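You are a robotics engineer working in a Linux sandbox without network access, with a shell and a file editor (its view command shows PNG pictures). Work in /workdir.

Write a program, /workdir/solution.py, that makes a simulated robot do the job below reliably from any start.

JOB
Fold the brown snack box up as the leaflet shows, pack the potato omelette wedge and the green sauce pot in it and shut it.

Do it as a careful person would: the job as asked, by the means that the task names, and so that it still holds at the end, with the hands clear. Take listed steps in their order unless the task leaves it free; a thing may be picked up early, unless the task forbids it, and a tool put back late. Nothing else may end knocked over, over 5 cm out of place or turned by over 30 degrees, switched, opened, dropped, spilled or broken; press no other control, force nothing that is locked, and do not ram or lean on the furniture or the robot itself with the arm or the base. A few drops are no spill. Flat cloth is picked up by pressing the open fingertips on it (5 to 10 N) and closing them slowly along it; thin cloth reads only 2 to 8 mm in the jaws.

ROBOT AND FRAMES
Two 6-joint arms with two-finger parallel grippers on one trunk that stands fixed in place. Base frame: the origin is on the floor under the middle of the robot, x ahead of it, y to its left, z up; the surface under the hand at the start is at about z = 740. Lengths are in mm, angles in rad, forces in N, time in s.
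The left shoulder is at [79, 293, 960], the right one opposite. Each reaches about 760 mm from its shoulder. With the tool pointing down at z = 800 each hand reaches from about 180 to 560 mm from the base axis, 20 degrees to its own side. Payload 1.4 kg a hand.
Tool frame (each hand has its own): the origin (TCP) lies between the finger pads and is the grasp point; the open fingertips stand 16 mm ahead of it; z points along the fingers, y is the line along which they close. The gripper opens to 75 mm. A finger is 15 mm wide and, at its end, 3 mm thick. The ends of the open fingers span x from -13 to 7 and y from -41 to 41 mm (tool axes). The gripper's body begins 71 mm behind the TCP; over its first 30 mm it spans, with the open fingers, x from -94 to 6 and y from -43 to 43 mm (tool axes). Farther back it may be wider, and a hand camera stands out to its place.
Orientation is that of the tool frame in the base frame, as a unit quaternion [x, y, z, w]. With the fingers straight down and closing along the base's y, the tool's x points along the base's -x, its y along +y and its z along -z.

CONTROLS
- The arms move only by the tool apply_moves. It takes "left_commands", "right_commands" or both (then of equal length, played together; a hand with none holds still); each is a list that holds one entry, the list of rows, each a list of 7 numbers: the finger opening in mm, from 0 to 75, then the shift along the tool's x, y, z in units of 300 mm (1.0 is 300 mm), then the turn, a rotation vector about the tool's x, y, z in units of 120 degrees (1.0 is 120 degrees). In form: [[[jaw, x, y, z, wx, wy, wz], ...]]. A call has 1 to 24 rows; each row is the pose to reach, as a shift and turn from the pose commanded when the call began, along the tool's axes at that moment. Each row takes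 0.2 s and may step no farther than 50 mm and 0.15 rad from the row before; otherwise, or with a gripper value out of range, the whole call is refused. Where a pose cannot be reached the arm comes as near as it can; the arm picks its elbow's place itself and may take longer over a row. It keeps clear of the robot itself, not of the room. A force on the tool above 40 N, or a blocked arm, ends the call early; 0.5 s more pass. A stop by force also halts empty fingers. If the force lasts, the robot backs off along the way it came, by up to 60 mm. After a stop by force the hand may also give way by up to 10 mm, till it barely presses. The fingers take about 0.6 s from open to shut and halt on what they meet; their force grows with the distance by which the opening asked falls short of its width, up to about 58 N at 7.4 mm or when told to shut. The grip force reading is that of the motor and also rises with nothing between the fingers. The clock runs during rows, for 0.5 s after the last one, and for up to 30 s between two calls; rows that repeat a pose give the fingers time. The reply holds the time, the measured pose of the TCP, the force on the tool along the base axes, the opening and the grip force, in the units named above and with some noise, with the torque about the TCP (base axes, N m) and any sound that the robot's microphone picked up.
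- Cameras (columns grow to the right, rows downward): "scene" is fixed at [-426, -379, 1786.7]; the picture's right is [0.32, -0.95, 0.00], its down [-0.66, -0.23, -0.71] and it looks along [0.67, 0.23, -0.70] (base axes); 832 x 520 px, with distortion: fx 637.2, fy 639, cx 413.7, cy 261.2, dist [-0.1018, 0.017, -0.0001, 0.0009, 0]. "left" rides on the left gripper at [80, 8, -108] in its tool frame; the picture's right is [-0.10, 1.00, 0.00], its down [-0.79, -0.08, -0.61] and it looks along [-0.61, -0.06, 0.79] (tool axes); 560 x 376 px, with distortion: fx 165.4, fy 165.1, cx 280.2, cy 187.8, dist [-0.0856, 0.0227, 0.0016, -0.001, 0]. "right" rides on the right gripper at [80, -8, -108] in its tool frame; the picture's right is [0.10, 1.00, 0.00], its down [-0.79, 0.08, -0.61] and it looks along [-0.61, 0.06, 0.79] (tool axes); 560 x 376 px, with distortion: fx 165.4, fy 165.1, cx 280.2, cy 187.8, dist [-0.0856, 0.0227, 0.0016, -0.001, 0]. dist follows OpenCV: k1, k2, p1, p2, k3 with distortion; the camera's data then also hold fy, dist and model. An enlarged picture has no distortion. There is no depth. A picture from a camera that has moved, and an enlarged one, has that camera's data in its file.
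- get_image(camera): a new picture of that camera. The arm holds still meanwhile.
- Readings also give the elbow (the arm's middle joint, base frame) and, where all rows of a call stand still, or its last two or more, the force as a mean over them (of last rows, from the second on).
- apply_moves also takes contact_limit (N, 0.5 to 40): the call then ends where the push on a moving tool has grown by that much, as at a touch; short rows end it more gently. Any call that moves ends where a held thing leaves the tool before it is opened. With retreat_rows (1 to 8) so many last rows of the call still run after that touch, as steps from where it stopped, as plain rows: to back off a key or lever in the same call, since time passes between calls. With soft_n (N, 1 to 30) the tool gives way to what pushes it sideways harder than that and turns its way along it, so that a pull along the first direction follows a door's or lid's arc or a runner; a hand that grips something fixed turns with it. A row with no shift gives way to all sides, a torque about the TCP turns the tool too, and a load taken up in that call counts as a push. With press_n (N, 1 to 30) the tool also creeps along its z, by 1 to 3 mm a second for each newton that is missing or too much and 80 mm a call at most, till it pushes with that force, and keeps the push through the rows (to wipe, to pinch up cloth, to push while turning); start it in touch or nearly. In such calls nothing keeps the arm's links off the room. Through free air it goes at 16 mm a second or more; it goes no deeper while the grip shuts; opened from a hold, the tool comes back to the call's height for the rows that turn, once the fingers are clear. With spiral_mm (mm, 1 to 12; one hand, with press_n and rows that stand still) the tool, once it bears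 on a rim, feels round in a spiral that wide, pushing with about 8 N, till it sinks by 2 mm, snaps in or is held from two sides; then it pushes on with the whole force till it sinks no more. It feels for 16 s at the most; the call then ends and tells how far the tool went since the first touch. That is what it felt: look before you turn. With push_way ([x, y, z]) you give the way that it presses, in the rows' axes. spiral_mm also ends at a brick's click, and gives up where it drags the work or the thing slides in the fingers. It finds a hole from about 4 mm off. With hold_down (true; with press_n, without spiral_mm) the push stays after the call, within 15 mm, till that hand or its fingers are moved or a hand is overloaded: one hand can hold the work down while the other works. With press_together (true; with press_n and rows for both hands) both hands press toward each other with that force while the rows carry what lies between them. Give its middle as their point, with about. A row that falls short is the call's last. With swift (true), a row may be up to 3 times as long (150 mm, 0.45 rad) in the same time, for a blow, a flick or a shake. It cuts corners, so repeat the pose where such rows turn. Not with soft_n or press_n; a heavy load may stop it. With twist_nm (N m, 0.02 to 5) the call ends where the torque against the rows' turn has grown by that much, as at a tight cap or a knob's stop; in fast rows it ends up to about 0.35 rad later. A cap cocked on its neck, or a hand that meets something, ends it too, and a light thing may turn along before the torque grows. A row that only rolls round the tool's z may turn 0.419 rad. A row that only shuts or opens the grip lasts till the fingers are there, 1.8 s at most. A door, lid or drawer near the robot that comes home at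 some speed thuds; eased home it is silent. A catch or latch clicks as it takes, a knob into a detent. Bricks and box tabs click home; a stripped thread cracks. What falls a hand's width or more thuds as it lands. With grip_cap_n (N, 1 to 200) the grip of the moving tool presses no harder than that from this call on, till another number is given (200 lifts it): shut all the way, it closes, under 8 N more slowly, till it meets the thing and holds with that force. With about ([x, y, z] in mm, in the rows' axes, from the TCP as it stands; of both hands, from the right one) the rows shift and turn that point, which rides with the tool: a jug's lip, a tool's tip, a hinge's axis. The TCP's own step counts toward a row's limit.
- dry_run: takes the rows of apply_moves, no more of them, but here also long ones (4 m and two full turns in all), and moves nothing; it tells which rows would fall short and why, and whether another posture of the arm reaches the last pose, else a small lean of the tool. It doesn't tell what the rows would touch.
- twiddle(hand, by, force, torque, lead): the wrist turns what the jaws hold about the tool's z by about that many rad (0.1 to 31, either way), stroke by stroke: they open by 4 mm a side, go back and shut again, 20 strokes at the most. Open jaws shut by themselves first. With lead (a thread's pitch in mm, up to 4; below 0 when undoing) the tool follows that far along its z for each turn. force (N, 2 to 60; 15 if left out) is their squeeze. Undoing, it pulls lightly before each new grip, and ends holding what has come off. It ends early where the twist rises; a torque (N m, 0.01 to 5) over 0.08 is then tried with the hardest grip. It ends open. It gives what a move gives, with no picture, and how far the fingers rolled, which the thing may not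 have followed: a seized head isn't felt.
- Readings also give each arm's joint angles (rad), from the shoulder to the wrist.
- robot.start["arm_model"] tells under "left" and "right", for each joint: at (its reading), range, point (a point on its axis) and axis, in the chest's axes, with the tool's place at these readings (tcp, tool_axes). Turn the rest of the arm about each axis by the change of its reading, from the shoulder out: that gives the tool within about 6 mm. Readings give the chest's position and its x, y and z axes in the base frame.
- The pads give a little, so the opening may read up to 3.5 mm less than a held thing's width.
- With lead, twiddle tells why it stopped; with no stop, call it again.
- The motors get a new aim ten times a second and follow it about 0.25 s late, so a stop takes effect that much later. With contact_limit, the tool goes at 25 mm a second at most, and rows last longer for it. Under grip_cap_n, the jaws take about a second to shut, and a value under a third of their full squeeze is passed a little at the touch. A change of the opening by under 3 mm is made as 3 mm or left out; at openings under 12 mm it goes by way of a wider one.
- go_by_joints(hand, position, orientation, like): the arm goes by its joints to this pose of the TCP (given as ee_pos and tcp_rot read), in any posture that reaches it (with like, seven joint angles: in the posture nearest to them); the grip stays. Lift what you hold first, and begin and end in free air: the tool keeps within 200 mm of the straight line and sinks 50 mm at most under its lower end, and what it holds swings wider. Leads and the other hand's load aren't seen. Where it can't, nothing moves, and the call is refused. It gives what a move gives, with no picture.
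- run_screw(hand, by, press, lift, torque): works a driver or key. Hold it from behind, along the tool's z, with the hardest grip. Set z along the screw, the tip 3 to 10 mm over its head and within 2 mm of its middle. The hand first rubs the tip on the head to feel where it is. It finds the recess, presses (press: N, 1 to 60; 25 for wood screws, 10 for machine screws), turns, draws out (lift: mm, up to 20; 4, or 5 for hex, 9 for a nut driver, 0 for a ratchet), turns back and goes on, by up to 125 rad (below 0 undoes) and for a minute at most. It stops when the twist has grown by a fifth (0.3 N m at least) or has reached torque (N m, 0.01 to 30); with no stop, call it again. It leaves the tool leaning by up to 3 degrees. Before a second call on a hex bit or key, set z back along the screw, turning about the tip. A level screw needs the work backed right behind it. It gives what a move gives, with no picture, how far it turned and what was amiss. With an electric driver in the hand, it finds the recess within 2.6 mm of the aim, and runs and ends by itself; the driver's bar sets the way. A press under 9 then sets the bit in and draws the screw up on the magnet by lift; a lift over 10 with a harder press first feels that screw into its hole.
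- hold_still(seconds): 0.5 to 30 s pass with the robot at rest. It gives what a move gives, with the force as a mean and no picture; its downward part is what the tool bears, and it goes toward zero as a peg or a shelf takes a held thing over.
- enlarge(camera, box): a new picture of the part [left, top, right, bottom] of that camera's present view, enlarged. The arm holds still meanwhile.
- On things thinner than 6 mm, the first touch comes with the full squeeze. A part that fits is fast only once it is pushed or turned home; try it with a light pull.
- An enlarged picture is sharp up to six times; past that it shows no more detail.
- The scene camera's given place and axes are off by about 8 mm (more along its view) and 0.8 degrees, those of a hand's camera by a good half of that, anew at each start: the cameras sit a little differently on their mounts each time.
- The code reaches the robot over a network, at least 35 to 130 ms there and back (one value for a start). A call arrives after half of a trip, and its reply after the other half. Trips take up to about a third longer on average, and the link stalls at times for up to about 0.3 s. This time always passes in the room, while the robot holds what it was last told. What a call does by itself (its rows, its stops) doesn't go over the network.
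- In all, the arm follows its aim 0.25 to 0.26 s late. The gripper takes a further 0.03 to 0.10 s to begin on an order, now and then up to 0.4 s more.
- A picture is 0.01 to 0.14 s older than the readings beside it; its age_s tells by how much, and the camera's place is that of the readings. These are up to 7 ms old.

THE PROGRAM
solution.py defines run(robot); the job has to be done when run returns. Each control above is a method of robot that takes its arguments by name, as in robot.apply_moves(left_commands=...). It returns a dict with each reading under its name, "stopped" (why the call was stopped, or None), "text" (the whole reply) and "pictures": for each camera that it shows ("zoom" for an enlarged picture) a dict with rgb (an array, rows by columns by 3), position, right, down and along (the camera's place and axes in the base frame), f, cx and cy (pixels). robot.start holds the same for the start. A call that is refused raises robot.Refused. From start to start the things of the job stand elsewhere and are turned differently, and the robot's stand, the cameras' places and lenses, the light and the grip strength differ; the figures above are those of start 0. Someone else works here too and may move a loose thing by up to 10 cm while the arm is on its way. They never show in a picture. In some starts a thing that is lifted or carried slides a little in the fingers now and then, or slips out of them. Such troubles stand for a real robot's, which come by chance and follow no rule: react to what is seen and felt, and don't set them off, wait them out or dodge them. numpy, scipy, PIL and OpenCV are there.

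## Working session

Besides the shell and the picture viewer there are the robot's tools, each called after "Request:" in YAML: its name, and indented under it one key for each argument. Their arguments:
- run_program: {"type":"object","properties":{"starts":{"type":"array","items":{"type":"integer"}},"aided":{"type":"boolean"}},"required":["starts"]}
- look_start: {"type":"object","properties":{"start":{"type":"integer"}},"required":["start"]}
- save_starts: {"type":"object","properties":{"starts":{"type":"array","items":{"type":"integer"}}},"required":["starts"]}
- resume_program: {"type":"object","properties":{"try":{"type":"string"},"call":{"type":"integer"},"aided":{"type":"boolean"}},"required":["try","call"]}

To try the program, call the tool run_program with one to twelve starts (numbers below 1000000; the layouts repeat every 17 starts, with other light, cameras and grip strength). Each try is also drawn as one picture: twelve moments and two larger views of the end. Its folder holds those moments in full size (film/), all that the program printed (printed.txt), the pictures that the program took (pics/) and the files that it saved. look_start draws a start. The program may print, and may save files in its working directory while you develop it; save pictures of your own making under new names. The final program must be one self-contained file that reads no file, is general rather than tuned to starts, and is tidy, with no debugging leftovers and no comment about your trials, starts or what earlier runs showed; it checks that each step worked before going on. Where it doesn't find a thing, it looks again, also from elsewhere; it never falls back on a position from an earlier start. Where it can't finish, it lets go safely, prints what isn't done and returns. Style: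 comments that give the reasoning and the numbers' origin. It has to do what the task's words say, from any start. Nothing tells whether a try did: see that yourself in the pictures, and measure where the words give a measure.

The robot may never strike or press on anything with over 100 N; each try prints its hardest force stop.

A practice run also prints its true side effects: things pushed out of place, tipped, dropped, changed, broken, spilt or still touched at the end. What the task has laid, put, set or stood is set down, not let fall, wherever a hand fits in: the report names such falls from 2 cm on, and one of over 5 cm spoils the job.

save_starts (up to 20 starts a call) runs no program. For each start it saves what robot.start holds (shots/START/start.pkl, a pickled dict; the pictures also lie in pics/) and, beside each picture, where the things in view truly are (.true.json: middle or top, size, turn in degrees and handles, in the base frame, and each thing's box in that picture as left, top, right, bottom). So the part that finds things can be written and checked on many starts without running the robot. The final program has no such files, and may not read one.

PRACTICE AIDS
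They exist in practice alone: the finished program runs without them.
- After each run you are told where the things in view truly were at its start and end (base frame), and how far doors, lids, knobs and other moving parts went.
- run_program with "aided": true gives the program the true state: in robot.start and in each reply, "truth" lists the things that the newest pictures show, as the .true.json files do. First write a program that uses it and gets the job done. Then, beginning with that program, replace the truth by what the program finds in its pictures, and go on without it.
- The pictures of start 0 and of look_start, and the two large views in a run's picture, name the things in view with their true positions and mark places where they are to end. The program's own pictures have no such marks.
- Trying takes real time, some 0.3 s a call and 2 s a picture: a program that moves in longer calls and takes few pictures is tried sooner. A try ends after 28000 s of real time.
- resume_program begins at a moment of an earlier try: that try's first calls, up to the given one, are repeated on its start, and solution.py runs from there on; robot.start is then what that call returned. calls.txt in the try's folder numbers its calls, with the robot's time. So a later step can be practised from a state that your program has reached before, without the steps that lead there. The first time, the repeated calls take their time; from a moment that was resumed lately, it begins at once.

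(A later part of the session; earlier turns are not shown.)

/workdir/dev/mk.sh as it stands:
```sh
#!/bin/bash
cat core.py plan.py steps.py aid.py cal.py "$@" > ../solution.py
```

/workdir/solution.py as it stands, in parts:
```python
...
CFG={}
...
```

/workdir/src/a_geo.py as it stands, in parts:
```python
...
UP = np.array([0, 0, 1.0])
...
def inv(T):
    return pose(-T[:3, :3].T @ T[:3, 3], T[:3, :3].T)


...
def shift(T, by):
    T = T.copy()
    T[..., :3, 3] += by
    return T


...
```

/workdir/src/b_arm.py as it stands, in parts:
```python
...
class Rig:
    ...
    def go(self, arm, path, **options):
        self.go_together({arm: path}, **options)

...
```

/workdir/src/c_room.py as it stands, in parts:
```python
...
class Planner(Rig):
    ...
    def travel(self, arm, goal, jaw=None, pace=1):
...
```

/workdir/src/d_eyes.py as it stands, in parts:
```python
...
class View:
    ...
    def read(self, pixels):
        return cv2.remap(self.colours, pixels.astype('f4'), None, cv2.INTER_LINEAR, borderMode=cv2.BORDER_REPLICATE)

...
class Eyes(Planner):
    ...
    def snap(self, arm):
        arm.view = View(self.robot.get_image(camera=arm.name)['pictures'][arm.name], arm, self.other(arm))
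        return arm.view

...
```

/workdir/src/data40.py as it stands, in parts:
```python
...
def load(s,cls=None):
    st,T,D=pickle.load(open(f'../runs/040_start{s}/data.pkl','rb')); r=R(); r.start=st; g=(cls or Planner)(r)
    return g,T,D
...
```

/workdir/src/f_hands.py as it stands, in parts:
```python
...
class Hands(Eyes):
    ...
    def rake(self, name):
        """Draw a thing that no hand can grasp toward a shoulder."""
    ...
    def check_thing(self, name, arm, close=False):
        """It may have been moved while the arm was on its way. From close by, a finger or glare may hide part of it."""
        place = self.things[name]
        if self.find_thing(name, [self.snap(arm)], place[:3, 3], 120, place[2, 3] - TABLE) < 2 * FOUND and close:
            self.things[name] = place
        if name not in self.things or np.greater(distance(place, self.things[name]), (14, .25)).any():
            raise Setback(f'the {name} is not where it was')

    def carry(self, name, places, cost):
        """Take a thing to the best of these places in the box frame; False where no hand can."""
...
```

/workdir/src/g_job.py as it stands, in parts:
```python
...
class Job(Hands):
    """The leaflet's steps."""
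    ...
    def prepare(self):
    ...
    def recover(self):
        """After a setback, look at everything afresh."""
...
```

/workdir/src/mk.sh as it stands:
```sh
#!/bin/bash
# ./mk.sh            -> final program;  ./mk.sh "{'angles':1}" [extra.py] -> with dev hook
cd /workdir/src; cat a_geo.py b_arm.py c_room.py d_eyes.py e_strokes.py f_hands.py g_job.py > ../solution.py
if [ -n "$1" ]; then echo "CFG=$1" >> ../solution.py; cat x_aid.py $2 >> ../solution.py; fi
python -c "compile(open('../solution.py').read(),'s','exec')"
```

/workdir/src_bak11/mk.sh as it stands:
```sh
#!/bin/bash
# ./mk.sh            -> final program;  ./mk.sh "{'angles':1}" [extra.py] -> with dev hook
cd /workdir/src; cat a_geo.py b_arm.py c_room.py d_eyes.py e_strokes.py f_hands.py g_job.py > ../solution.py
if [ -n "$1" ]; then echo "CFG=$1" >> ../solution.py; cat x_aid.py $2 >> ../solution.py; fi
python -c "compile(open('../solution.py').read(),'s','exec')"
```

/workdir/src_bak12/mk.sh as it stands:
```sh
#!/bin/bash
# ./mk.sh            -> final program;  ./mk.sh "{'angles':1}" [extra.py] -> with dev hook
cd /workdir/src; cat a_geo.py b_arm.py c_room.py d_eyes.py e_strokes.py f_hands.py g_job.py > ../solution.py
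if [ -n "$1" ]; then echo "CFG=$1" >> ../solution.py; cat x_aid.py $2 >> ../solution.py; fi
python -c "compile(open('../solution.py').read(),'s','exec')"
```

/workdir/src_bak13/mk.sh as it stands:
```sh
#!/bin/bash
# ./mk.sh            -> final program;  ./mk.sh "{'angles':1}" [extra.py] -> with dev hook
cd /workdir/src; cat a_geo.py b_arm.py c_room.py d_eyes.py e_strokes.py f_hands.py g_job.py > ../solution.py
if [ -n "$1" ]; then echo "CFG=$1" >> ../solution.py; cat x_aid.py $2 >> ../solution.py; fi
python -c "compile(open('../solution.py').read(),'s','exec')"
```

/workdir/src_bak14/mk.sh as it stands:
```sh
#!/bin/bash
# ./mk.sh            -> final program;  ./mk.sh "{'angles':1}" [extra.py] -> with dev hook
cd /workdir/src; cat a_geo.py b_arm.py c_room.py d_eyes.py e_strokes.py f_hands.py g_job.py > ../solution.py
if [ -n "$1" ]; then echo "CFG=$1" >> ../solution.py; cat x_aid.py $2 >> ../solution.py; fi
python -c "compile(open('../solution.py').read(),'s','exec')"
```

```bash
cd /workdir/src
cat > x_wedge2.py <<'E'
class Halt(Exception): pass
def take_up(s,arm,name,grip,height):
    place=s.things[name]
    s.travel(arm, shift(place @ grip, 70 * UP), 74)
    for hover in (34, 0):
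        s.check_thing(name, arm, close=not hover)
        s.go(arm, [shift(s.things[name] @ grip, hover * UP)], step=12)
    T=arm.aim; out=[]
    for cap,pre,jaw in CFG['tests']:
        s.go(arm,[(T,pre)],hold=2,grip_cap_n=cap)
        s.go(arm,[(T,jaw)],hold=CFG.get('hold',8))
        L=f'{cap}/{jaw}:{arm.opening:.1f}/{arm.squeeze:.1f}'
        s.load=arm,name,T
        try:
            s.go(arm,[shift(T,16*UP)],step=4,hold=1)
            s.go(arm,[shift(T,[20,0,19]),shift(T,[0,20,19]),shift(T,16*UP)],step=25,hold=2); s.snap(arm); t=s.robot.T['potato omelette wedge']
            L+=f'>{arm.opening:.1f}/{arm.squeeze:.1f} z{t["centre"][2]-752:.0f} t{t.get("tilt",0):.0f}'
            s.go(arm,[T],step=5,hold=2)
        except Setback as w: L+=str(w)[:50]
        s.load=None; arm.jaw=56; s.go(arm,[T],hold=2,grip_cap_n=200); print(L)
    s.go(arm,[shift(T,100*UP)])
    raise Halt
Job.take_up=take_up
def finish(s):
    s.prepare()
    with contextlib.suppress(Halt):
        for _ in range(4):
            try:
                if not s.carry('wedge',np.array([inv(s.box)@s.things['wedge']]),np.zeros(1)): s.rake('wedge')
            except Setback as w: print(w); s.recover()
E
./mk.sh "{'tests':[(2,56,0)]*5+[(1.5,56,0)]*2+[(2,56,44)]*2+[(2.5,56,0)]*2}" x_wedge2.py; python - <<'E'
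import pickle
A,R=pickle.load(open('/workdir/runs/073_start98/rec.pkl','rb'))
print([r['T'] for r in R if r.get('thing')=='wedge'][-1])
E
```

```text
[{'name': 'potato omelette wedge', 'centre': [428.0, -16.0, 754.0], 'size': [75.0, 49.0, 24.0], 'yaw': -50.0, 'tilt': 0, 'foot_top_z': [742.0, 766.0]}]
```

Request:
run_program:
  starts: [20,38,87,98,85,19]
  aided: true

```text
start 20: the program ran to its end; ended at 278 s after 165 calls; force stops 0; side effects: sb tortilla broken; picture: runs/074_start20/film.png
truly, at the start (base frame, mm): brown snack box middle [331.0, -57.0, 741.0], turned 120.0 degrees; potato omelette wedge middle [563.0, -10.0, 752.0], turned 91.0 degrees; brown snack box inside top [330.0, -58.0, 742.0], turned 120.0 degrees; green sauce pot middle [393.0, 93.0, 754.0], turned 102.0 degrees; brown snack box left side wall middle [386.0, -155.0, 741.0], turned to -0.0 degrees (shut 90.0, open 0.0); brown snack box left ear middle [463.0, -110.0, 741.0], turned to -0.0 degrees (shut 90.0, open 0.0); brown snack box back wall middle [250.0, -103.0, 741.0], turned to -0.0 degrees (shut 90.0, open 0.0); brown snack box front wall middle [412.0, -11.0, 741.0], turned to -0.0 degrees (shut 90.0, open 0.0); brown snack box right ear middle [353.0, 84.0, 741.0], turned to -0.0 degrees (shut 90.0, open 0.0); brown snack box right side wall middle [276.0, 40.0, 741.0], turned to -0.0 degrees (shut 90.0, open 0.0); brown snack box wall top middle [441.0, 5.0, 741.0], turned to 0.0 degrees (shut 90.0, open 0.0); brown snack box lid middle [172.0, -147.0, 741.0], turned to 0.0 degrees (shut 90.0, open 0.0); brown snack box inner wall middle [470.0, 21.0, 741.0], turned to 0.0 degrees (shut 90.0, open 0.0); brown snack box lid flap middle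 [98.0, -189.0, 741.0], turned to 0.0 degrees (shut 90.0, open 0.0); leaflet middle [472.0, -460.0, 873.0], turned -135.0 degrees
truly, at the end (base frame, mm): brown snack box middle [331.0, -57.0, 741.0], turned 120.0 degrees; potato omelette wedge middle [610.0, 54.0, 752.0], turned 101.0 degrees; brown snack box inside top [330.0, -58.0, 742.0], turned 120.0 degrees; green sauce pot middle [393.0, 93.0, 754.0], turned 102.0 degrees; brown snack box inner wall middle [470.0, 21.0, 741.0], turned to 0.0 degrees (shut 90.0, open 0.0); brown snack box wall top middle [441.0, 5.0, 741.0], turned to 0.0 degrees (shut 90.0, open 0.0); brown snack box front wall middle [412.0, -11.0, 741.0], turned to -0.0 degrees (shut 90.0, open 0.0); brown snack box left ear middle [463.0, -110.0, 741.0], turned to -0.0 degrees (shut 90.0, open 0.0); brown snack box right ear middle [353.0, 84.0, 741.0], turned to -0.0 degrees (shut 90.0, open 0.0); leaflet middle [472.0, -460.0, 873.0], turned -135.0 degrees; brown snack box left side wall middle [386.0, -155.0, 741.0], turned to -0.0 degrees (shut 90.0, open 0.0); brown snack box right side wall middle [276.0, 40.0, 741.0], turned to -0.0 degrees (shut 90.0, open 0.0); brown snack box lid middle [172.0, -147.0, 741.0], turned to 0.0 degrees (shut 90.0, open 0.0); brown snack box back wall middle [250.0, -103.0, 741.0], turned to -0.0 degrees (shut 90.0, open 0.0); brown snack box lid flap middle [98.0, -189.0, 741.0], turned to 0.0 degrees (shut 90.0, open 0.0)
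truly, parts that move: brown snack box left side wall turns from 90 (shut) to 0 (open) degrees: -0 at the start, -0 to -0 on the way, -0 at the end; brown snack box left ear turns from 90 (shut) to 0 (open) degrees: -0 at the start, -0 to -0 on the way, -0 at the end; brown snack box back wall turns from 90 (shut) to 0 (open) degrees: -0 at the start, -0 to -0 on the way, -0 at the end; brown snack box front wall turns from 90 (shut) to 0 (open) degrees: -0 at the start, -0 to -0 on the way, -0 at the end; brown snack box right ear turns from 90 (shut) to 0 (open) degrees: -0 at the start, -0 to -0 on the way, -0 at the end; brown snack box right side wall turns from 90 (shut) to 0 (open) degrees: -0 at the start, -0 to -0 on the way, -0 at the end; brown snack box wall top turns from 90 (shut) to 0 (open) degrees: 0 at the start, 0 to 0 on the way, 0 at the end; brown snack box lid turns from 90 (shut) to 0 (open) degrees: 0 at the start, 0 to 0 on the way, 0 at the end
the wedge is not where it was
2/0:44.3/5.4>44.3/5.3 z19 t0
2/0:43.1/5.1>43.1/5.5 z21 t1
2/0:44.3/2.7>44.3/1.5 z17 t1
2/0:41.9/5.6>41.9/5.6 z20 t0
2/0:43.4/1.9>43.4/1.5 z18 t0
1.5/0:43.7/0.7>43.7/1.4 z11 t19
1.5/0:43.1/2.3>43.1/2.4 z11 t17
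2/44:44.0/0.7>44.0/0.0 z0 t0
2/44:43.4/2.9>43.4/1.6 z9 t14
2.5/0:41.2/5.9>41.2/5.7 z21 t1
2.5/0:40.0/6.8>40.0/6.0 z18 t0
t278 n165 !

start 38: the program ran to its end; ended at 231 s after 145 calls; force stops 0; side effects: none; picture: runs/074_start38/film.png
truly, at the start (base frame, mm): brown snack box middle [399.0, -251.0, 741.0], turned 132.0 degrees; potato omelette wedge middle [595.0, -5.0, 752.0], turned -109.0 degrees; brown snack box inside top [398.0, -251.0, 742.0], turned 132.0 degrees; green sauce pot middle [416.0, 73.0, 752.0], turned 107.0 degrees; brown snack box lid flap middle [200.0, -429.0, 741.0], turned to 0.0 degrees (shut 90.0, open 0.0); brown snack box lid middle [263.0, -372.0, 741.0], turned to -0.0 degrees (shut 90.0, open 0.0); brown snack box back wall middle [330.0, -313.0, 741.0], turned to -0.0 degrees (shut 90.0, open 0.0); brown snack box left side wall middle [474.0, -334.0, 741.0], turned to -0.0 degrees (shut 90.0, open 0.0); leaflet middle [626.0, -415.0, 873.0], turned -136.0 degrees
truly, at the end (base frame, mm): brown snack box middle [399.0, -251.0, 741.0], turned 132.0 degrees; potato omelette wedge middle [588.0, -16.0, 752.0], turned -109.0 degrees; brown snack box inside top [398.0, -251.0, 742.0], turned 132.0 degrees; green sauce pot middle [416.0, 73.0, 752.0], turned 107.0 degrees; brown snack box inner wall middle [518.0, -144.0, 741.0], turned to -0.0 degrees (shut 90.0, open 0.0); brown snack box wall top middle [494.0, -166.0, 741.0], turned to -0.0 degrees (shut 90.0, open 0.0); brown snack box front wall middle [469.0, -188.0, 741.0], turned to -0.0 degrees (shut 90.0, open 0.0); brown snack box right ear middle [391.0, -108.0, 741.0], turned to -0.0 degrees (shut 90.0, open 0.0); brown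 snack box left ear middle [540.0, -275.0, 741.0], turned to -0.0 degrees (shut 90.0, open 0.0); brown snack box right side wall middle [325.0, -167.0, 741.0], turned to -0.0 degrees (shut 90.0, open 0.0); brown snack box left side wall middle [474.0, -334.0, 741.0], turned to -0.0 degrees (shut 90.0, open 0.0); leaflet middle [626.0, -415.0, 873.0], turned -136.0 degrees; brown snack box back wall middle [330.0, -313.0, 741.0], turned to -0.0 degrees (shut 90.0, open 0.0)
truly, parts that move: brown snack box lid flap turns from 90 (shut) to 0 (open) degrees: 0 at the start, 0 to 0 on the way, 0 at the end; brown snack box lid turns from 90 (shut) to 0 (open) degrees: -0 at the start, -0 to -0 on the way, -0 at the end; brown snack box back wall turns from 90 (shut) to 0 (open) degrees: -0 at the start, -0 to -0 on the way, -0 at the end; brown snack box left side wall turns from 90 (shut) to 0 (open) degrees: -0 at the start, -0 to -0 on the way, -0 at the end; brown snack box right side wall turns from 90 (shut) to 0 (open) degrees: -0 at the start, -0 to -0 on the way, -0 at the end; brown snack box front wall turns from 90 (shut) to 0 (open) degrees: -0 at the start, -0 to -0 on the way, -0 at the end; brown snack box right ear turns from 90 (shut) to 0 (open) degrees: -0 at the start, -0 to -0 on the way, -0 at the end; brown snack box wall top turns from 90 (shut) to 0 (open) degrees: -0 at the start, -0 to -0 on the way, -0 at the end
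2/0:43.0/5.8>43.0/6.4 z8 t1
2/0:43.7/3.4>43.7/3.8 z7 t1
2/0:43.4/4.5>43.4/4.5 z7 t1
2/0:43.9/2.4>43.9/3.0 z6 t1
2/0:43.7/4.2>43.7/4.1 z7 t1
1.5/0:43.4/4.3>43.4/5.0 z8 t1
1.5/0:44.6/1.2>44.6/1.4 z7 t1
2/44:43.4/4.0>43.4/3.9 z7 t1
2/44:43.9/3.1>43.9/2.9 z6 t1
2.5/0:43.7/3.8>43.7/3.9 z4 t2
2.5/0:43.4/4.2>43.4/3.5 z10 t1
t231 n145

start 87: the program ran to its end; ended at 240 s after 143 calls; force stops 0; side effects: none; picture: runs/074_start87/film.png
truly, at the start (base frame, mm): brown snack box middle [471.0, -155.0, 741.0], turned -172.0 degrees; potato omelette wedge middle [572.0, 141.0, 752.0], turned 125.0 degrees; brown snack box inside top [471.0, -156.0, 742.0], turned -172.0 degrees; green sauce pot middle [442.0, 67.0, 752.0], turned 43.0 degrees; brown snack box right side wall middle [360.0, -170.0, 741.0], turned to -0.0 degrees (shut 90.0, open 0.0); brown snack box right ear middle [348.0, -82.0, 741.0], turned to -0.0 degrees (shut 90.0, open 0.0); brown snack box back wall middle [484.0, -247.0, 741.0], turned to -0.0 degrees (shut 90.0, open 0.0); brown snack box front wall middle [458.0, -62.0, 741.0], turned to -0.0 degrees (shut 90.0, open 0.0); brown snack box wall top middle [454.0, -29.0, 741.0], turned to -0.0 degrees (shut 90.0, open 0.0); brown snack box lid middle [496.0, -336.0, 741.0], turned to -0.0 degrees (shut 90.0, open 0.0); brown snack box inner wall middle [449.0, 3.0, 741.0], turned to -0.0 degrees (shut 90.0, open 0.0); brown snack box left side wall middle [582.0, -139.0, 741.0], turned to -0.0 degrees (shut 90.0, open 0.0); brown snack box left ear middle [569.0, -51.0, 741.0], turned to -0.0 degrees (shut 90.0, open 0.0); raw quail middle [471.0, 728.0, 771.0], turned -87.0 degrees; brown snack box lid flap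 middle [507.0, -420.0, 741.0], turned to 0.0 degrees (shut 90.0, open 0.0); wooden spit handle middle [580.0, 720.0, 753.0], turned -90.0 degrees
truly, at the end (base frame, mm): brown snack box middle [471.0, -155.0, 741.0], turned -172.0 degrees; potato omelette wedge middle [586.0, 146.0, 752.0], turned 111.0 degrees; brown snack box inside top [471.0, -156.0, 742.0], turned -172.0 degrees; green sauce pot middle [442.0, 67.0, 752.0], turned 43.0 degrees; brown snack box inner wall middle [449.0, 3.0, 741.0], turned to -0.0 degrees (shut 90.0, open 0.0); brown snack box wall top middle [454.0, -29.0, 741.0], turned to -0.0 degrees (shut 90.0, open 0.0); brown snack box left ear middle [569.0, -51.0, 741.0], turned to -0.0 degrees (shut 90.0, open 0.0); brown snack box front wall middle [458.0, -62.0, 741.0], turned to -0.0 degrees (shut 90.0, open 0.0); brown snack box left side wall middle [582.0, -139.0, 741.0], turned to -0.0 degrees (shut 90.0, open 0.0); brown snack box right ear middle [348.0, -82.0, 741.0], turned to -0.0 degrees (shut 90.0, open 0.0); brown snack box right side wall middle [360.0, -170.0, 741.0], turned to -0.0 degrees (shut 90.0, open 0.0); brown snack box back wall middle [484.0, -247.0, 741.0], turned to -0.0 degrees (shut 90.0, open 0.0); brown snack box lid middle [496.0, -336.0, 741.0], turned to -0.0 degrees (shut 90.0, open 0.0); brown snack box lid flap middle [507.0, -420.0, 741.0], turned to 0.0 degrees (shut 90.0, open 0.0)
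truly, parts that move: brown snack box right side wall turns from 90 (shut) to 0 (open) degrees: -0 at the start, -0 to -0 on the way, -0 at the end; brown snack box right ear turns from 90 (shut) to 0 (open) degrees: -0 at the start, -0 to -0 on the way, -0 at the end; brown snack box back wall turns from 90 (shut) to 0 (open) degrees: -0 at the start, -0 to -0 on the way, -0 at the end; brown snack box front wall turns from 90 (shut) to 0 (open) degrees: -0 at the start, -0 to -0 on the way, -0 at the end; brown snack box wall top turns from 90 (shut) to 0 (open) degrees: -0 at the start, -0 to -0 on the way, -0 at the end; brown snack box lid turns from 90 (shut) to 0 (open) degrees: -0 at the start, -0 to -0 on the way, -0 at the end; brown snack box inner wall turns from 90 (shut) to 0 (open) degrees: -0 at the start, -0 to -0 on the way, -0 at the end; brown snack box left side wall turns from 90 (shut) to 0 (open) degrees: -0 at the start, -0 to -0 on the way, -0 at the end
2/0:43.7/5.4>43.7/5.8 z8 t1
2/0:43.2/20.1>43.5/5.6 z7 t1
2/0:43.5/5.5>43.5/5.8 z10 t1
2/0:43.5/6.1>43.5/5.6 z9 t1
2/0:43.2/6.4>43.4/5.9 z13 t1
1.5/0:44.0/3.3>44.0/3.7 z13 t0
1.5/0:43.9/4.2>43.9/4.1 z11 t1
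2/44:43.9/4.5>43.9/4.5 z9 t1
2/44:43.9/4.4>43.9/4.8 z12 t1
2.5/0:43.9/4.7>43.9/4.6 z7 t2
2.5/0:43.7/4.8a move fell short (stopped in row 6 (left hand): t
t240 n143

start 98: the program ran to its end; ended at 264 s after 148 calls; force stops 0; side effects: none; picture: runs/074_start98/film.png
truly, at the start (base frame, mm): brown snack box middle [340.0, -86.0, 741.0], turned 136.0 degrees; potato omelette wedge middle [528.0, 88.0, 752.0], turned 19.0 degrees; brown snack box inside top [339.0, -87.0, 742.0], turned 136.0 degrees; green sauce pot middle [706.0, 96.0, 752.0], turned 118.0 degrees; brown snack box right ear middle [322.0, 55.0, 741.0], turned to -0.0 degrees (shut 90.0, open 0.0); brown snack box inner wall middle [451.0, 28.0, 741.0], turned to -0.0 degrees (shut 90.0, open 0.0); brown snack box wall top middle [428.0, 4.0, 741.0], turned to -0.0 degrees (shut 90.0, open 0.0); brown snack box back wall middle [274.0, -153.0, 741.0], turned to -0.0 degrees (shut 90.0, open 0.0); brown snack box front wall middle [405.0, -20.0, 741.0], turned to -0.0 degrees (shut 90.0, open 0.0); brown snack box right side wall middle [259.0, -8.0, 741.0], turned to -0.0 degrees (shut 90.0, open 0.0); brown snack box lid middle [212.0, -217.0, 741.0], turned to -0.0 degrees (shut 90.0, open 0.0); brown snack box left side wall middle [420.0, -165.0, 741.0], turned to -0.0 degrees (shut 90.0, open 0.0); brown snack box lid flap middle [152.0, -278.0, 741.0], turned to 0.0 degrees (shut 90.0, open 0.0); brown snack box left ear middle [482.0, -101.0, 741.0], turned to -0.0 degrees (shut 90.0, open 0.0)
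truly, at the end (base frame, mm): brown snack box middle [340.0, -86.0, 741.0], turned 136.0 degrees; potato omelette wedge middle [526.0, 89.0, 752.0], turned 26.0 degrees; brown snack box inside top [339.0, -87.0, 742.0], turned 136.0 degrees; green sauce pot middle [706.0, 96.0, 752.0], turned 118.0 degrees; brown snack box inner wall middle [451.0, 28.0, 741.0], turned to -0.0 degrees (shut 90.0, open 0.0); brown snack box wall top middle [428.0, 4.0, 741.0], turned to -0.0 degrees (shut 90.0, open 0.0); brown snack box front wall middle [405.0, -20.0, 741.0], turned to -0.0 degrees (shut 90.0, open 0.0); brown snack box left ear middle [482.0, -101.0, 741.0], turned to -0.0 degrees (shut 90.0, open 0.0); brown snack box right ear middle [322.0, 55.0, 741.0], turned to -0.0 degrees (shut 90.0, open 0.0); brown snack box left side wall middle [420.0, -165.0, 741.0], turned to -0.0 degrees (shut 90.0, open 0.0); leaflet middle [439.0, -477.0, 873.0], turned -156.0 degrees; brown snack box right side wall middle [259.0, -8.0, 741.0], turned to -0.0 degrees (shut 90.0, open 0.0); brown snack box lid middle [212.0, -217.0, 741.0], turned to -0.0 degrees (shut 90.0, open 0.0); brown snack box lid flap middle [152.0, -278.0, 741.0], turned to 0.0 degrees (shut 90.0, open 0.0); brown snack box back wall middle [274.0, -153.0, 741.0], turned to -0.0 degrees (shut 90.0, open 0.0)
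truly, parts that move: brown snack box right ear turns from 90 (shut) to 0 (open) degrees: -0 at the start, -0 to -0 on the way, -0 at the end; brown snack box inner wall turns from 90 (shut) to 0 (open) degrees: -0 at the start, -0 to -0 on the way, -0 at the end; brown snack box wall top turns from 90 (shut) to 0 (open) degrees: -0 at the start, -0 to -0 on the way, -0 at the end; brown snack box back wall turns from 90 (shut) to 0 (open) degrees: -0 at the start, -0 to -0 on the way, -0 at the end; brown snack box front wall turns from 90 (shut) to 0 (open) degrees: -0 at the start, -0 to -0 on the way, -0 at the end; brown snack box right side wall turns from 90 (shut) to 0 (open) degrees: -0 at the start, -0 to -0 on the way, -0 at the end; brown snack box lid turns from 90 (shut) to 0 (open) degrees: -0 at the start, -0 to -0 on the way, -0 at the end; brown snack box left side wall turns from 90 (shut) to 0 (open) degrees: -0 at the start, -0 to -0 on the way, -0 at the end
2/0:45.8/1.3>45.8/2.1 z18 t0
2/0:44.8/4.1>44.8/4.3 z18 t0
2/0:44.5/5.1>44.5/4.9 z20 t0
2/0:45.8/1.5>45.8/1.8 z17 t2
2/0:43.8/6.0>43.8/6.1 z19 t0
1.5/0:43.4/5.9>43.4/5.7 z18 t0
1.5/0:43.7/6.0>43.4/6.3 z5 t1
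2/44:43.2/7.9>43.2/7.2 z4 t1
2/44:44.2/4.3>44.2/4.4 z8 t1
2.5/0:44.8/3.3>44.6/2.6 z9 t1
2.5/0:43.3/7.5>43.4/5.3 z11 t2
t264 n148

start 85: the program ran to its end; ended at 256 s after 145 calls; force stops 0; side effects: sb tortilla broken; picture: runs/074_start85/film.png
truly, at the start (base frame, mm): brown snack box middle [408.0, -17.0, 741.0], turned 139.0 degrees; potato omelette wedge middle [696.0, 28.0, 752.0], turned -152.0 degrees; brown snack box inside top [407.0, -18.0, 742.0], turned 139.0 degrees; green sauce pot middle [537.0, 131.0, 754.0], turned 98.0 degrees; brown snack box right ear middle [381.0, 123.0, 741.0], turned to -0.0 degrees (shut 90.0, open 0.0); brown snack box right side wall middle [323.0, 56.0, 741.0], turned to -0.0 degrees (shut 90.0, open 0.0); brown snack box lid middle [288.0, -156.0, 741.0], turned to 0.0 degrees (shut 90.0, open 0.0); brown snack box front wall middle [468.0, 54.0, 741.0], turned to -0.0 degrees (shut 90.0, open 0.0); brown snack box wall top middle [490.0, 79.0, 741.0], turned to -0.0 degrees (shut 90.0, open 0.0); brown snack box inner wall middle [512.0, 104.0, 741.0], turned to -0.0 degrees (shut 90.0, open 0.0); brown snack box back wall middle [347.0, -88.0, 741.0], turned to -0.0 degrees (shut 90.0, open 0.0); brown snack box lid flap middle [233.0, -220.0, 741.0], turned to 0.0 degrees (shut 90.0, open 0.0); brown snack box left ear middle [550.0, -22.0, 741.0], turned to -0.0 degrees (shut 90.0, open 0.0); brown snack box left side wall middle [493.0, -90.0, 741.0], turned to -0.0 degrees (shut 90.0, open 0.0); leaflet middle [520.0, -425.0, 873.0], turned -129.0 degrees
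truly, at the end (base frame, mm): brown snack box middle [408.0, -17.0, 741.0], turned 139.0 degrees; potato omelette wedge middle [685.0, 21.0, 752.0], turned -152.0 degrees; brown snack box inside top [407.0, -18.0, 742.0], turned 139.0 degrees; green sauce pot middle [537.0, 131.0, 754.0], turned 98.0 degrees; brown snack box left ear middle [550.0, -22.0, 741.0], turned to -0.0 degrees (shut 90.0, open 0.0); brown snack box inner wall middle [512.0, 104.0, 741.0], turned to -0.0 degrees (shut 90.0, open 0.0); brown snack box wall top middle [490.0, 79.0, 741.0], turned to -0.0 degrees (shut 90.0, open 0.0); brown snack box left side wall middle [493.0, -90.0, 741.0], turned to -0.0 degrees (shut 90.0, open 0.0); brown snack box front wall middle [468.0, 54.0, 741.0], turned to -0.0 degrees (shut 90.0, open 0.0); brown snack box right ear middle [381.0, 123.0, 741.0], turned to -0.0 degrees (shut 90.0, open 0.0); brown snack box back wall middle [347.0, -88.0, 741.0], turned to -0.0 degrees (shut 90.0, open 0.0); brown snack box right side wall middle [323.0, 56.0, 741.0], turned to -0.0 degrees (shut 90.0, open 0.0); brown snack box lid middle [288.0, -156.0, 741.0], turned to 0.0 degrees (shut 90.0, open 0.0); leaflet middle [520.0, -425.0, 873.0], turned -129.0 degrees
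truly, parts that move: brown snack box right ear turns from 90 (shut) to 0 (open) degrees: -0 at the start, -0 to -0 on the way, -0 at the end; brown snack box right side wall turns from 90 (shut) to 0 (open) degrees: -0 at the start, -0 to -0 on the way, -0 at the end; brown snack box lid turns from 90 (shut) to 0 (open) degrees: 0 at the start, 0 to 0 on the way, 0 at the end; brown snack box front wall turns from 90 (shut) to 0 (open) degrees: -0 at the start, -0 to -0 on the way, -0 at the end; brown snack box wall top turns from 90 (shut) to 0 (open) degrees: -0 at the start, -0 to -0 on the way, -0 at the end; brown snack box inner wall turns from 90 (shut) to 0 (open) degrees: -0 at the start, -0 to -0 on the way, -0 at the end; brown snack box back wall turns from 90 (shut) to 0 (open) degrees: -0 at the start, -0 to -0 on the way, -0 at the end; brown snack box lid flap turns from 90 (shut) to 0 (open) degrees: 0 at the start, 0 to 0 on the way, 0 at the end
2/0:45.8/1.4>45.8/1.9 z4 t1
2/0:41.5/4.0>41.5/4.1 z0 t0
2/0:41.5/4.6>41.5/4.5 z10 t1
2/0:42.7/2.3>42.7/1.2 z5 t1
2/0:40.8/6.0>40.8/6.5 z14 t0
1.5/0:40.3/6.8>40.3/5.6 z13 t1
1.5/0:41.8/1.9>41.8/1.8 z8 t1
2/44:42.7/0.7>43.0/0.7 z0 t0
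2/44:43.9/0.2>43.9/0.1 z0 t0
2.5/0:40.8/4.9>40.8/5.0 z4 t1
2.5/0:40.8/5.5>40.8/4.6 z9 t1
t256 n145

start 19: the program ran to its end; ended at 240 s after 144 calls; force stops 0; side effects: none; picture: runs/074_start19/film.png
truly, at the start (base frame, mm): brown snack box middle [471.0, -155.0, 741.0], turned -172.0 degrees; potato omelette wedge middle [572.0, 141.0, 752.0], turned 125.0 degrees; brown snack box inside top [471.0, -156.0, 742.0], turned -172.0 degrees; green sauce pot middle [442.0, 67.0, 752.0], turned 43.0 degrees; brown snack box right side wall middle [360.0, -170.0, 741.0], turned to -0.0 degrees (shut 90.0, open 0.0); brown snack box right ear middle [348.0, -82.0, 741.0], turned to -0.0 degrees (shut 90.0, open 0.0); brown snack box back wall middle [484.0, -247.0, 741.0], turned to -0.0 degrees (shut 90.0, open 0.0); brown snack box front wall middle [458.0, -62.0, 741.0], turned to -0.0 degrees (shut 90.0, open 0.0); brown snack box wall top middle [454.0, -29.0, 741.0], turned to -0.0 degrees (shut 90.0, open 0.0); brown snack box inner wall middle [449.0, 3.0, 741.0], turned to -0.0 degrees (shut 90.0, open 0.0); brown snack box lid middle [496.0, -336.0, 741.0], turned to -0.0 degrees (shut 90.0, open 0.0); brown snack box left side wall middle [582.0, -139.0, 741.0], turned to -0.0 degrees (shut 90.0, open 0.0); raw quail middle [471.0, 728.0, 771.0], turned -87.0 degrees; brown snack box left ear middle [569.0, -51.0, 741.0], turned to -0.0 degrees (shut 90.0, open 0.0); brown snack box lid flap middle [507.0, -420.0, 741.0], turned to 0.0 degrees (shut 90.0, open 0.0); wooden spit handle middle [580.0, 720.0, 753.0], turned -90.0 degrees
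truly, at the end (base frame, mm): brown snack box middle [471.0, -155.0, 741.0], turned -172.0 degrees; potato omelette wedge middle [574.0, 139.0, 752.0], turned 124.0 degrees; brown snack box inside top [471.0, -156.0, 742.0], turned -172.0 degrees; green sauce pot middle [442.0, 67.0, 752.0], turned 43.0 degrees; brown snack box inner wall middle [449.0, 3.0, 741.0], turned to -0.0 degrees (shut 90.0, open 0.0); brown snack box left ear middle [569.0, -51.0, 741.0], turned to -0.0 degrees (shut 90.0, open 0.0); brown snack box wall top middle [454.0, -29.0, 741.0], turned to -0.0 degrees (shut 90.0, open 0.0); brown snack box front wall middle [458.0, -62.0, 741.0], turned to -0.0 degrees (shut 90.0, open 0.0); brown snack box left side wall middle [582.0, -139.0, 741.0], turned to -0.0 degrees (shut 90.0, open 0.0); brown snack box right ear middle [348.0, -82.0, 741.0], turned to -0.0 degrees (shut 90.0, open 0.0); brown snack box right side wall middle [360.0, -170.0, 741.0], turned to -0.0 degrees (shut 90.0, open 0.0); brown snack box back wall middle [484.0, -247.0, 741.0], turned to -0.0 degrees (shut 90.0, open 0.0); brown snack box lid middle [496.0, -336.0, 741.0], turned to -0.0 degrees (shut 90.0, open 0.0); brown snack box lid flap middle [507.0, -420.0, 741.0], turned to 0.0 degrees (shut 90.0, open 0.0)
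truly, parts that move: brown snack box right side wall turns from 90 (shut) to 0 (open) degrees: -0 at the start, -0 to -0 on the way, -0 at the end; brown snack box right ear turns from 90 (shut) to 0 (open) degrees: -0 at the start, -0 to -0 on the way, -0 at the end; brown snack box back wall turns from 90 (shut) to 0 (open) degrees: -0 at the start, -0 to -0 on the way, -0 at the end; brown snack box front wall turns from 90 (shut) to 0 (open) degrees: -0 at the start, -0 to -0 on the way, -0 at the end; brown snack box wall top turns from 90 (shut) to 0 (open) degrees: -0 at the start, -0 to -0 on the way, -0 at the end; brown snack box inner wall turns from 90 (shut) to 0 (open) degrees: -0 at the start, -0 to -0 on the way, -0 at the end; brown snack box lid turns from 90 (shut) to 0 (open) degrees: -0 at the start, -0 to -0 on the way, -0 at the end; brown snack box left side wall turns from 90 (shut) to 0 (open) degrees: -0 at the start, -0 to -0 on the way, -0 at the end
2/0:44.0/6.3>44.0/6.4 z12 t1
2/0:43.7/5.7>43.7/6.1 z8 t1
2/0:43.4/5.9>43.4/5.7 z11 t1
2/0:42.5/6.5>42.8/5.7 z5 t2
2/0:43.4/3.5>43.4/4.1 z10 t1
1.5/0:44.0/3.2>44.0/3.5 z8 t4
1.5/0:43.7/4.5>43.7/3.6 z9 t1
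2/44:43.4/4.2>43.4/3.9 z4 t2
2/44:44.0/3.3>44.0/3.0 z8 t1
2.5/0:43.7/3.4>43.7/3.2 z9 t1
2.5/0:43.4/4.0>43.4/4.4 z12 t1
t240 n144
```

```bash
cd /workdir/src; python - <<'E'
s=open('x_wedge2.py').read()
a=s.index("    for cap,pre,jaw in CFG"); b=s.index("    s.go(arm,[shift(T,100*UP)])")
s=s[:a]+'''    s.go(arm,[(T,54)],hold=8,grip_cap_n=2); print(arm.opening)
    for rep in range(4):
        L=[]
        for jaw in np.arange(47,41,-.6):
            s.go(arm,[(T,jaw+4)],hold=2,grip_cap_n=200); p=arm.opening
            s.go(arm,[(T,jaw)],hold=4); L.append(f'{jaw:.1f}({p-jaw-4:.1f}):{arm.opening:.1f}/{arm.squeeze:.1f}')
            if arm.squeeze>3: break
        s.load=arm,name,T
        try:
            s.go(arm,[shift(T,20*UP)],step=4,hold=1)
            s.go(arm,[shift(T,[20,0,22]),shift(T,[0,20,22]),shift(T,20*UP)],step=25,hold=2); s.snap(arm); t=s.robot.T['potato omelette wedge']
            L.append(f'>{arm.opening:.1f}/{arm.squeeze:.1f} z{t["centre"][2]-752:.0f} t{t.get("tilt",0):.0f}')
            s.go(arm,[T],step=5,hold=2)
        except Setback as w: L.append(str(w)[:50])
        s.load=None; arm.jaw=56; s.go(arm,[T],hold=2,grip_cap_n=200); print(*L)
'''+s[b:]
open('x_wedge3.py','w').write(s)
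E
./mk.sh "{}" x_wedge3.py
```

```text
(no output)
```

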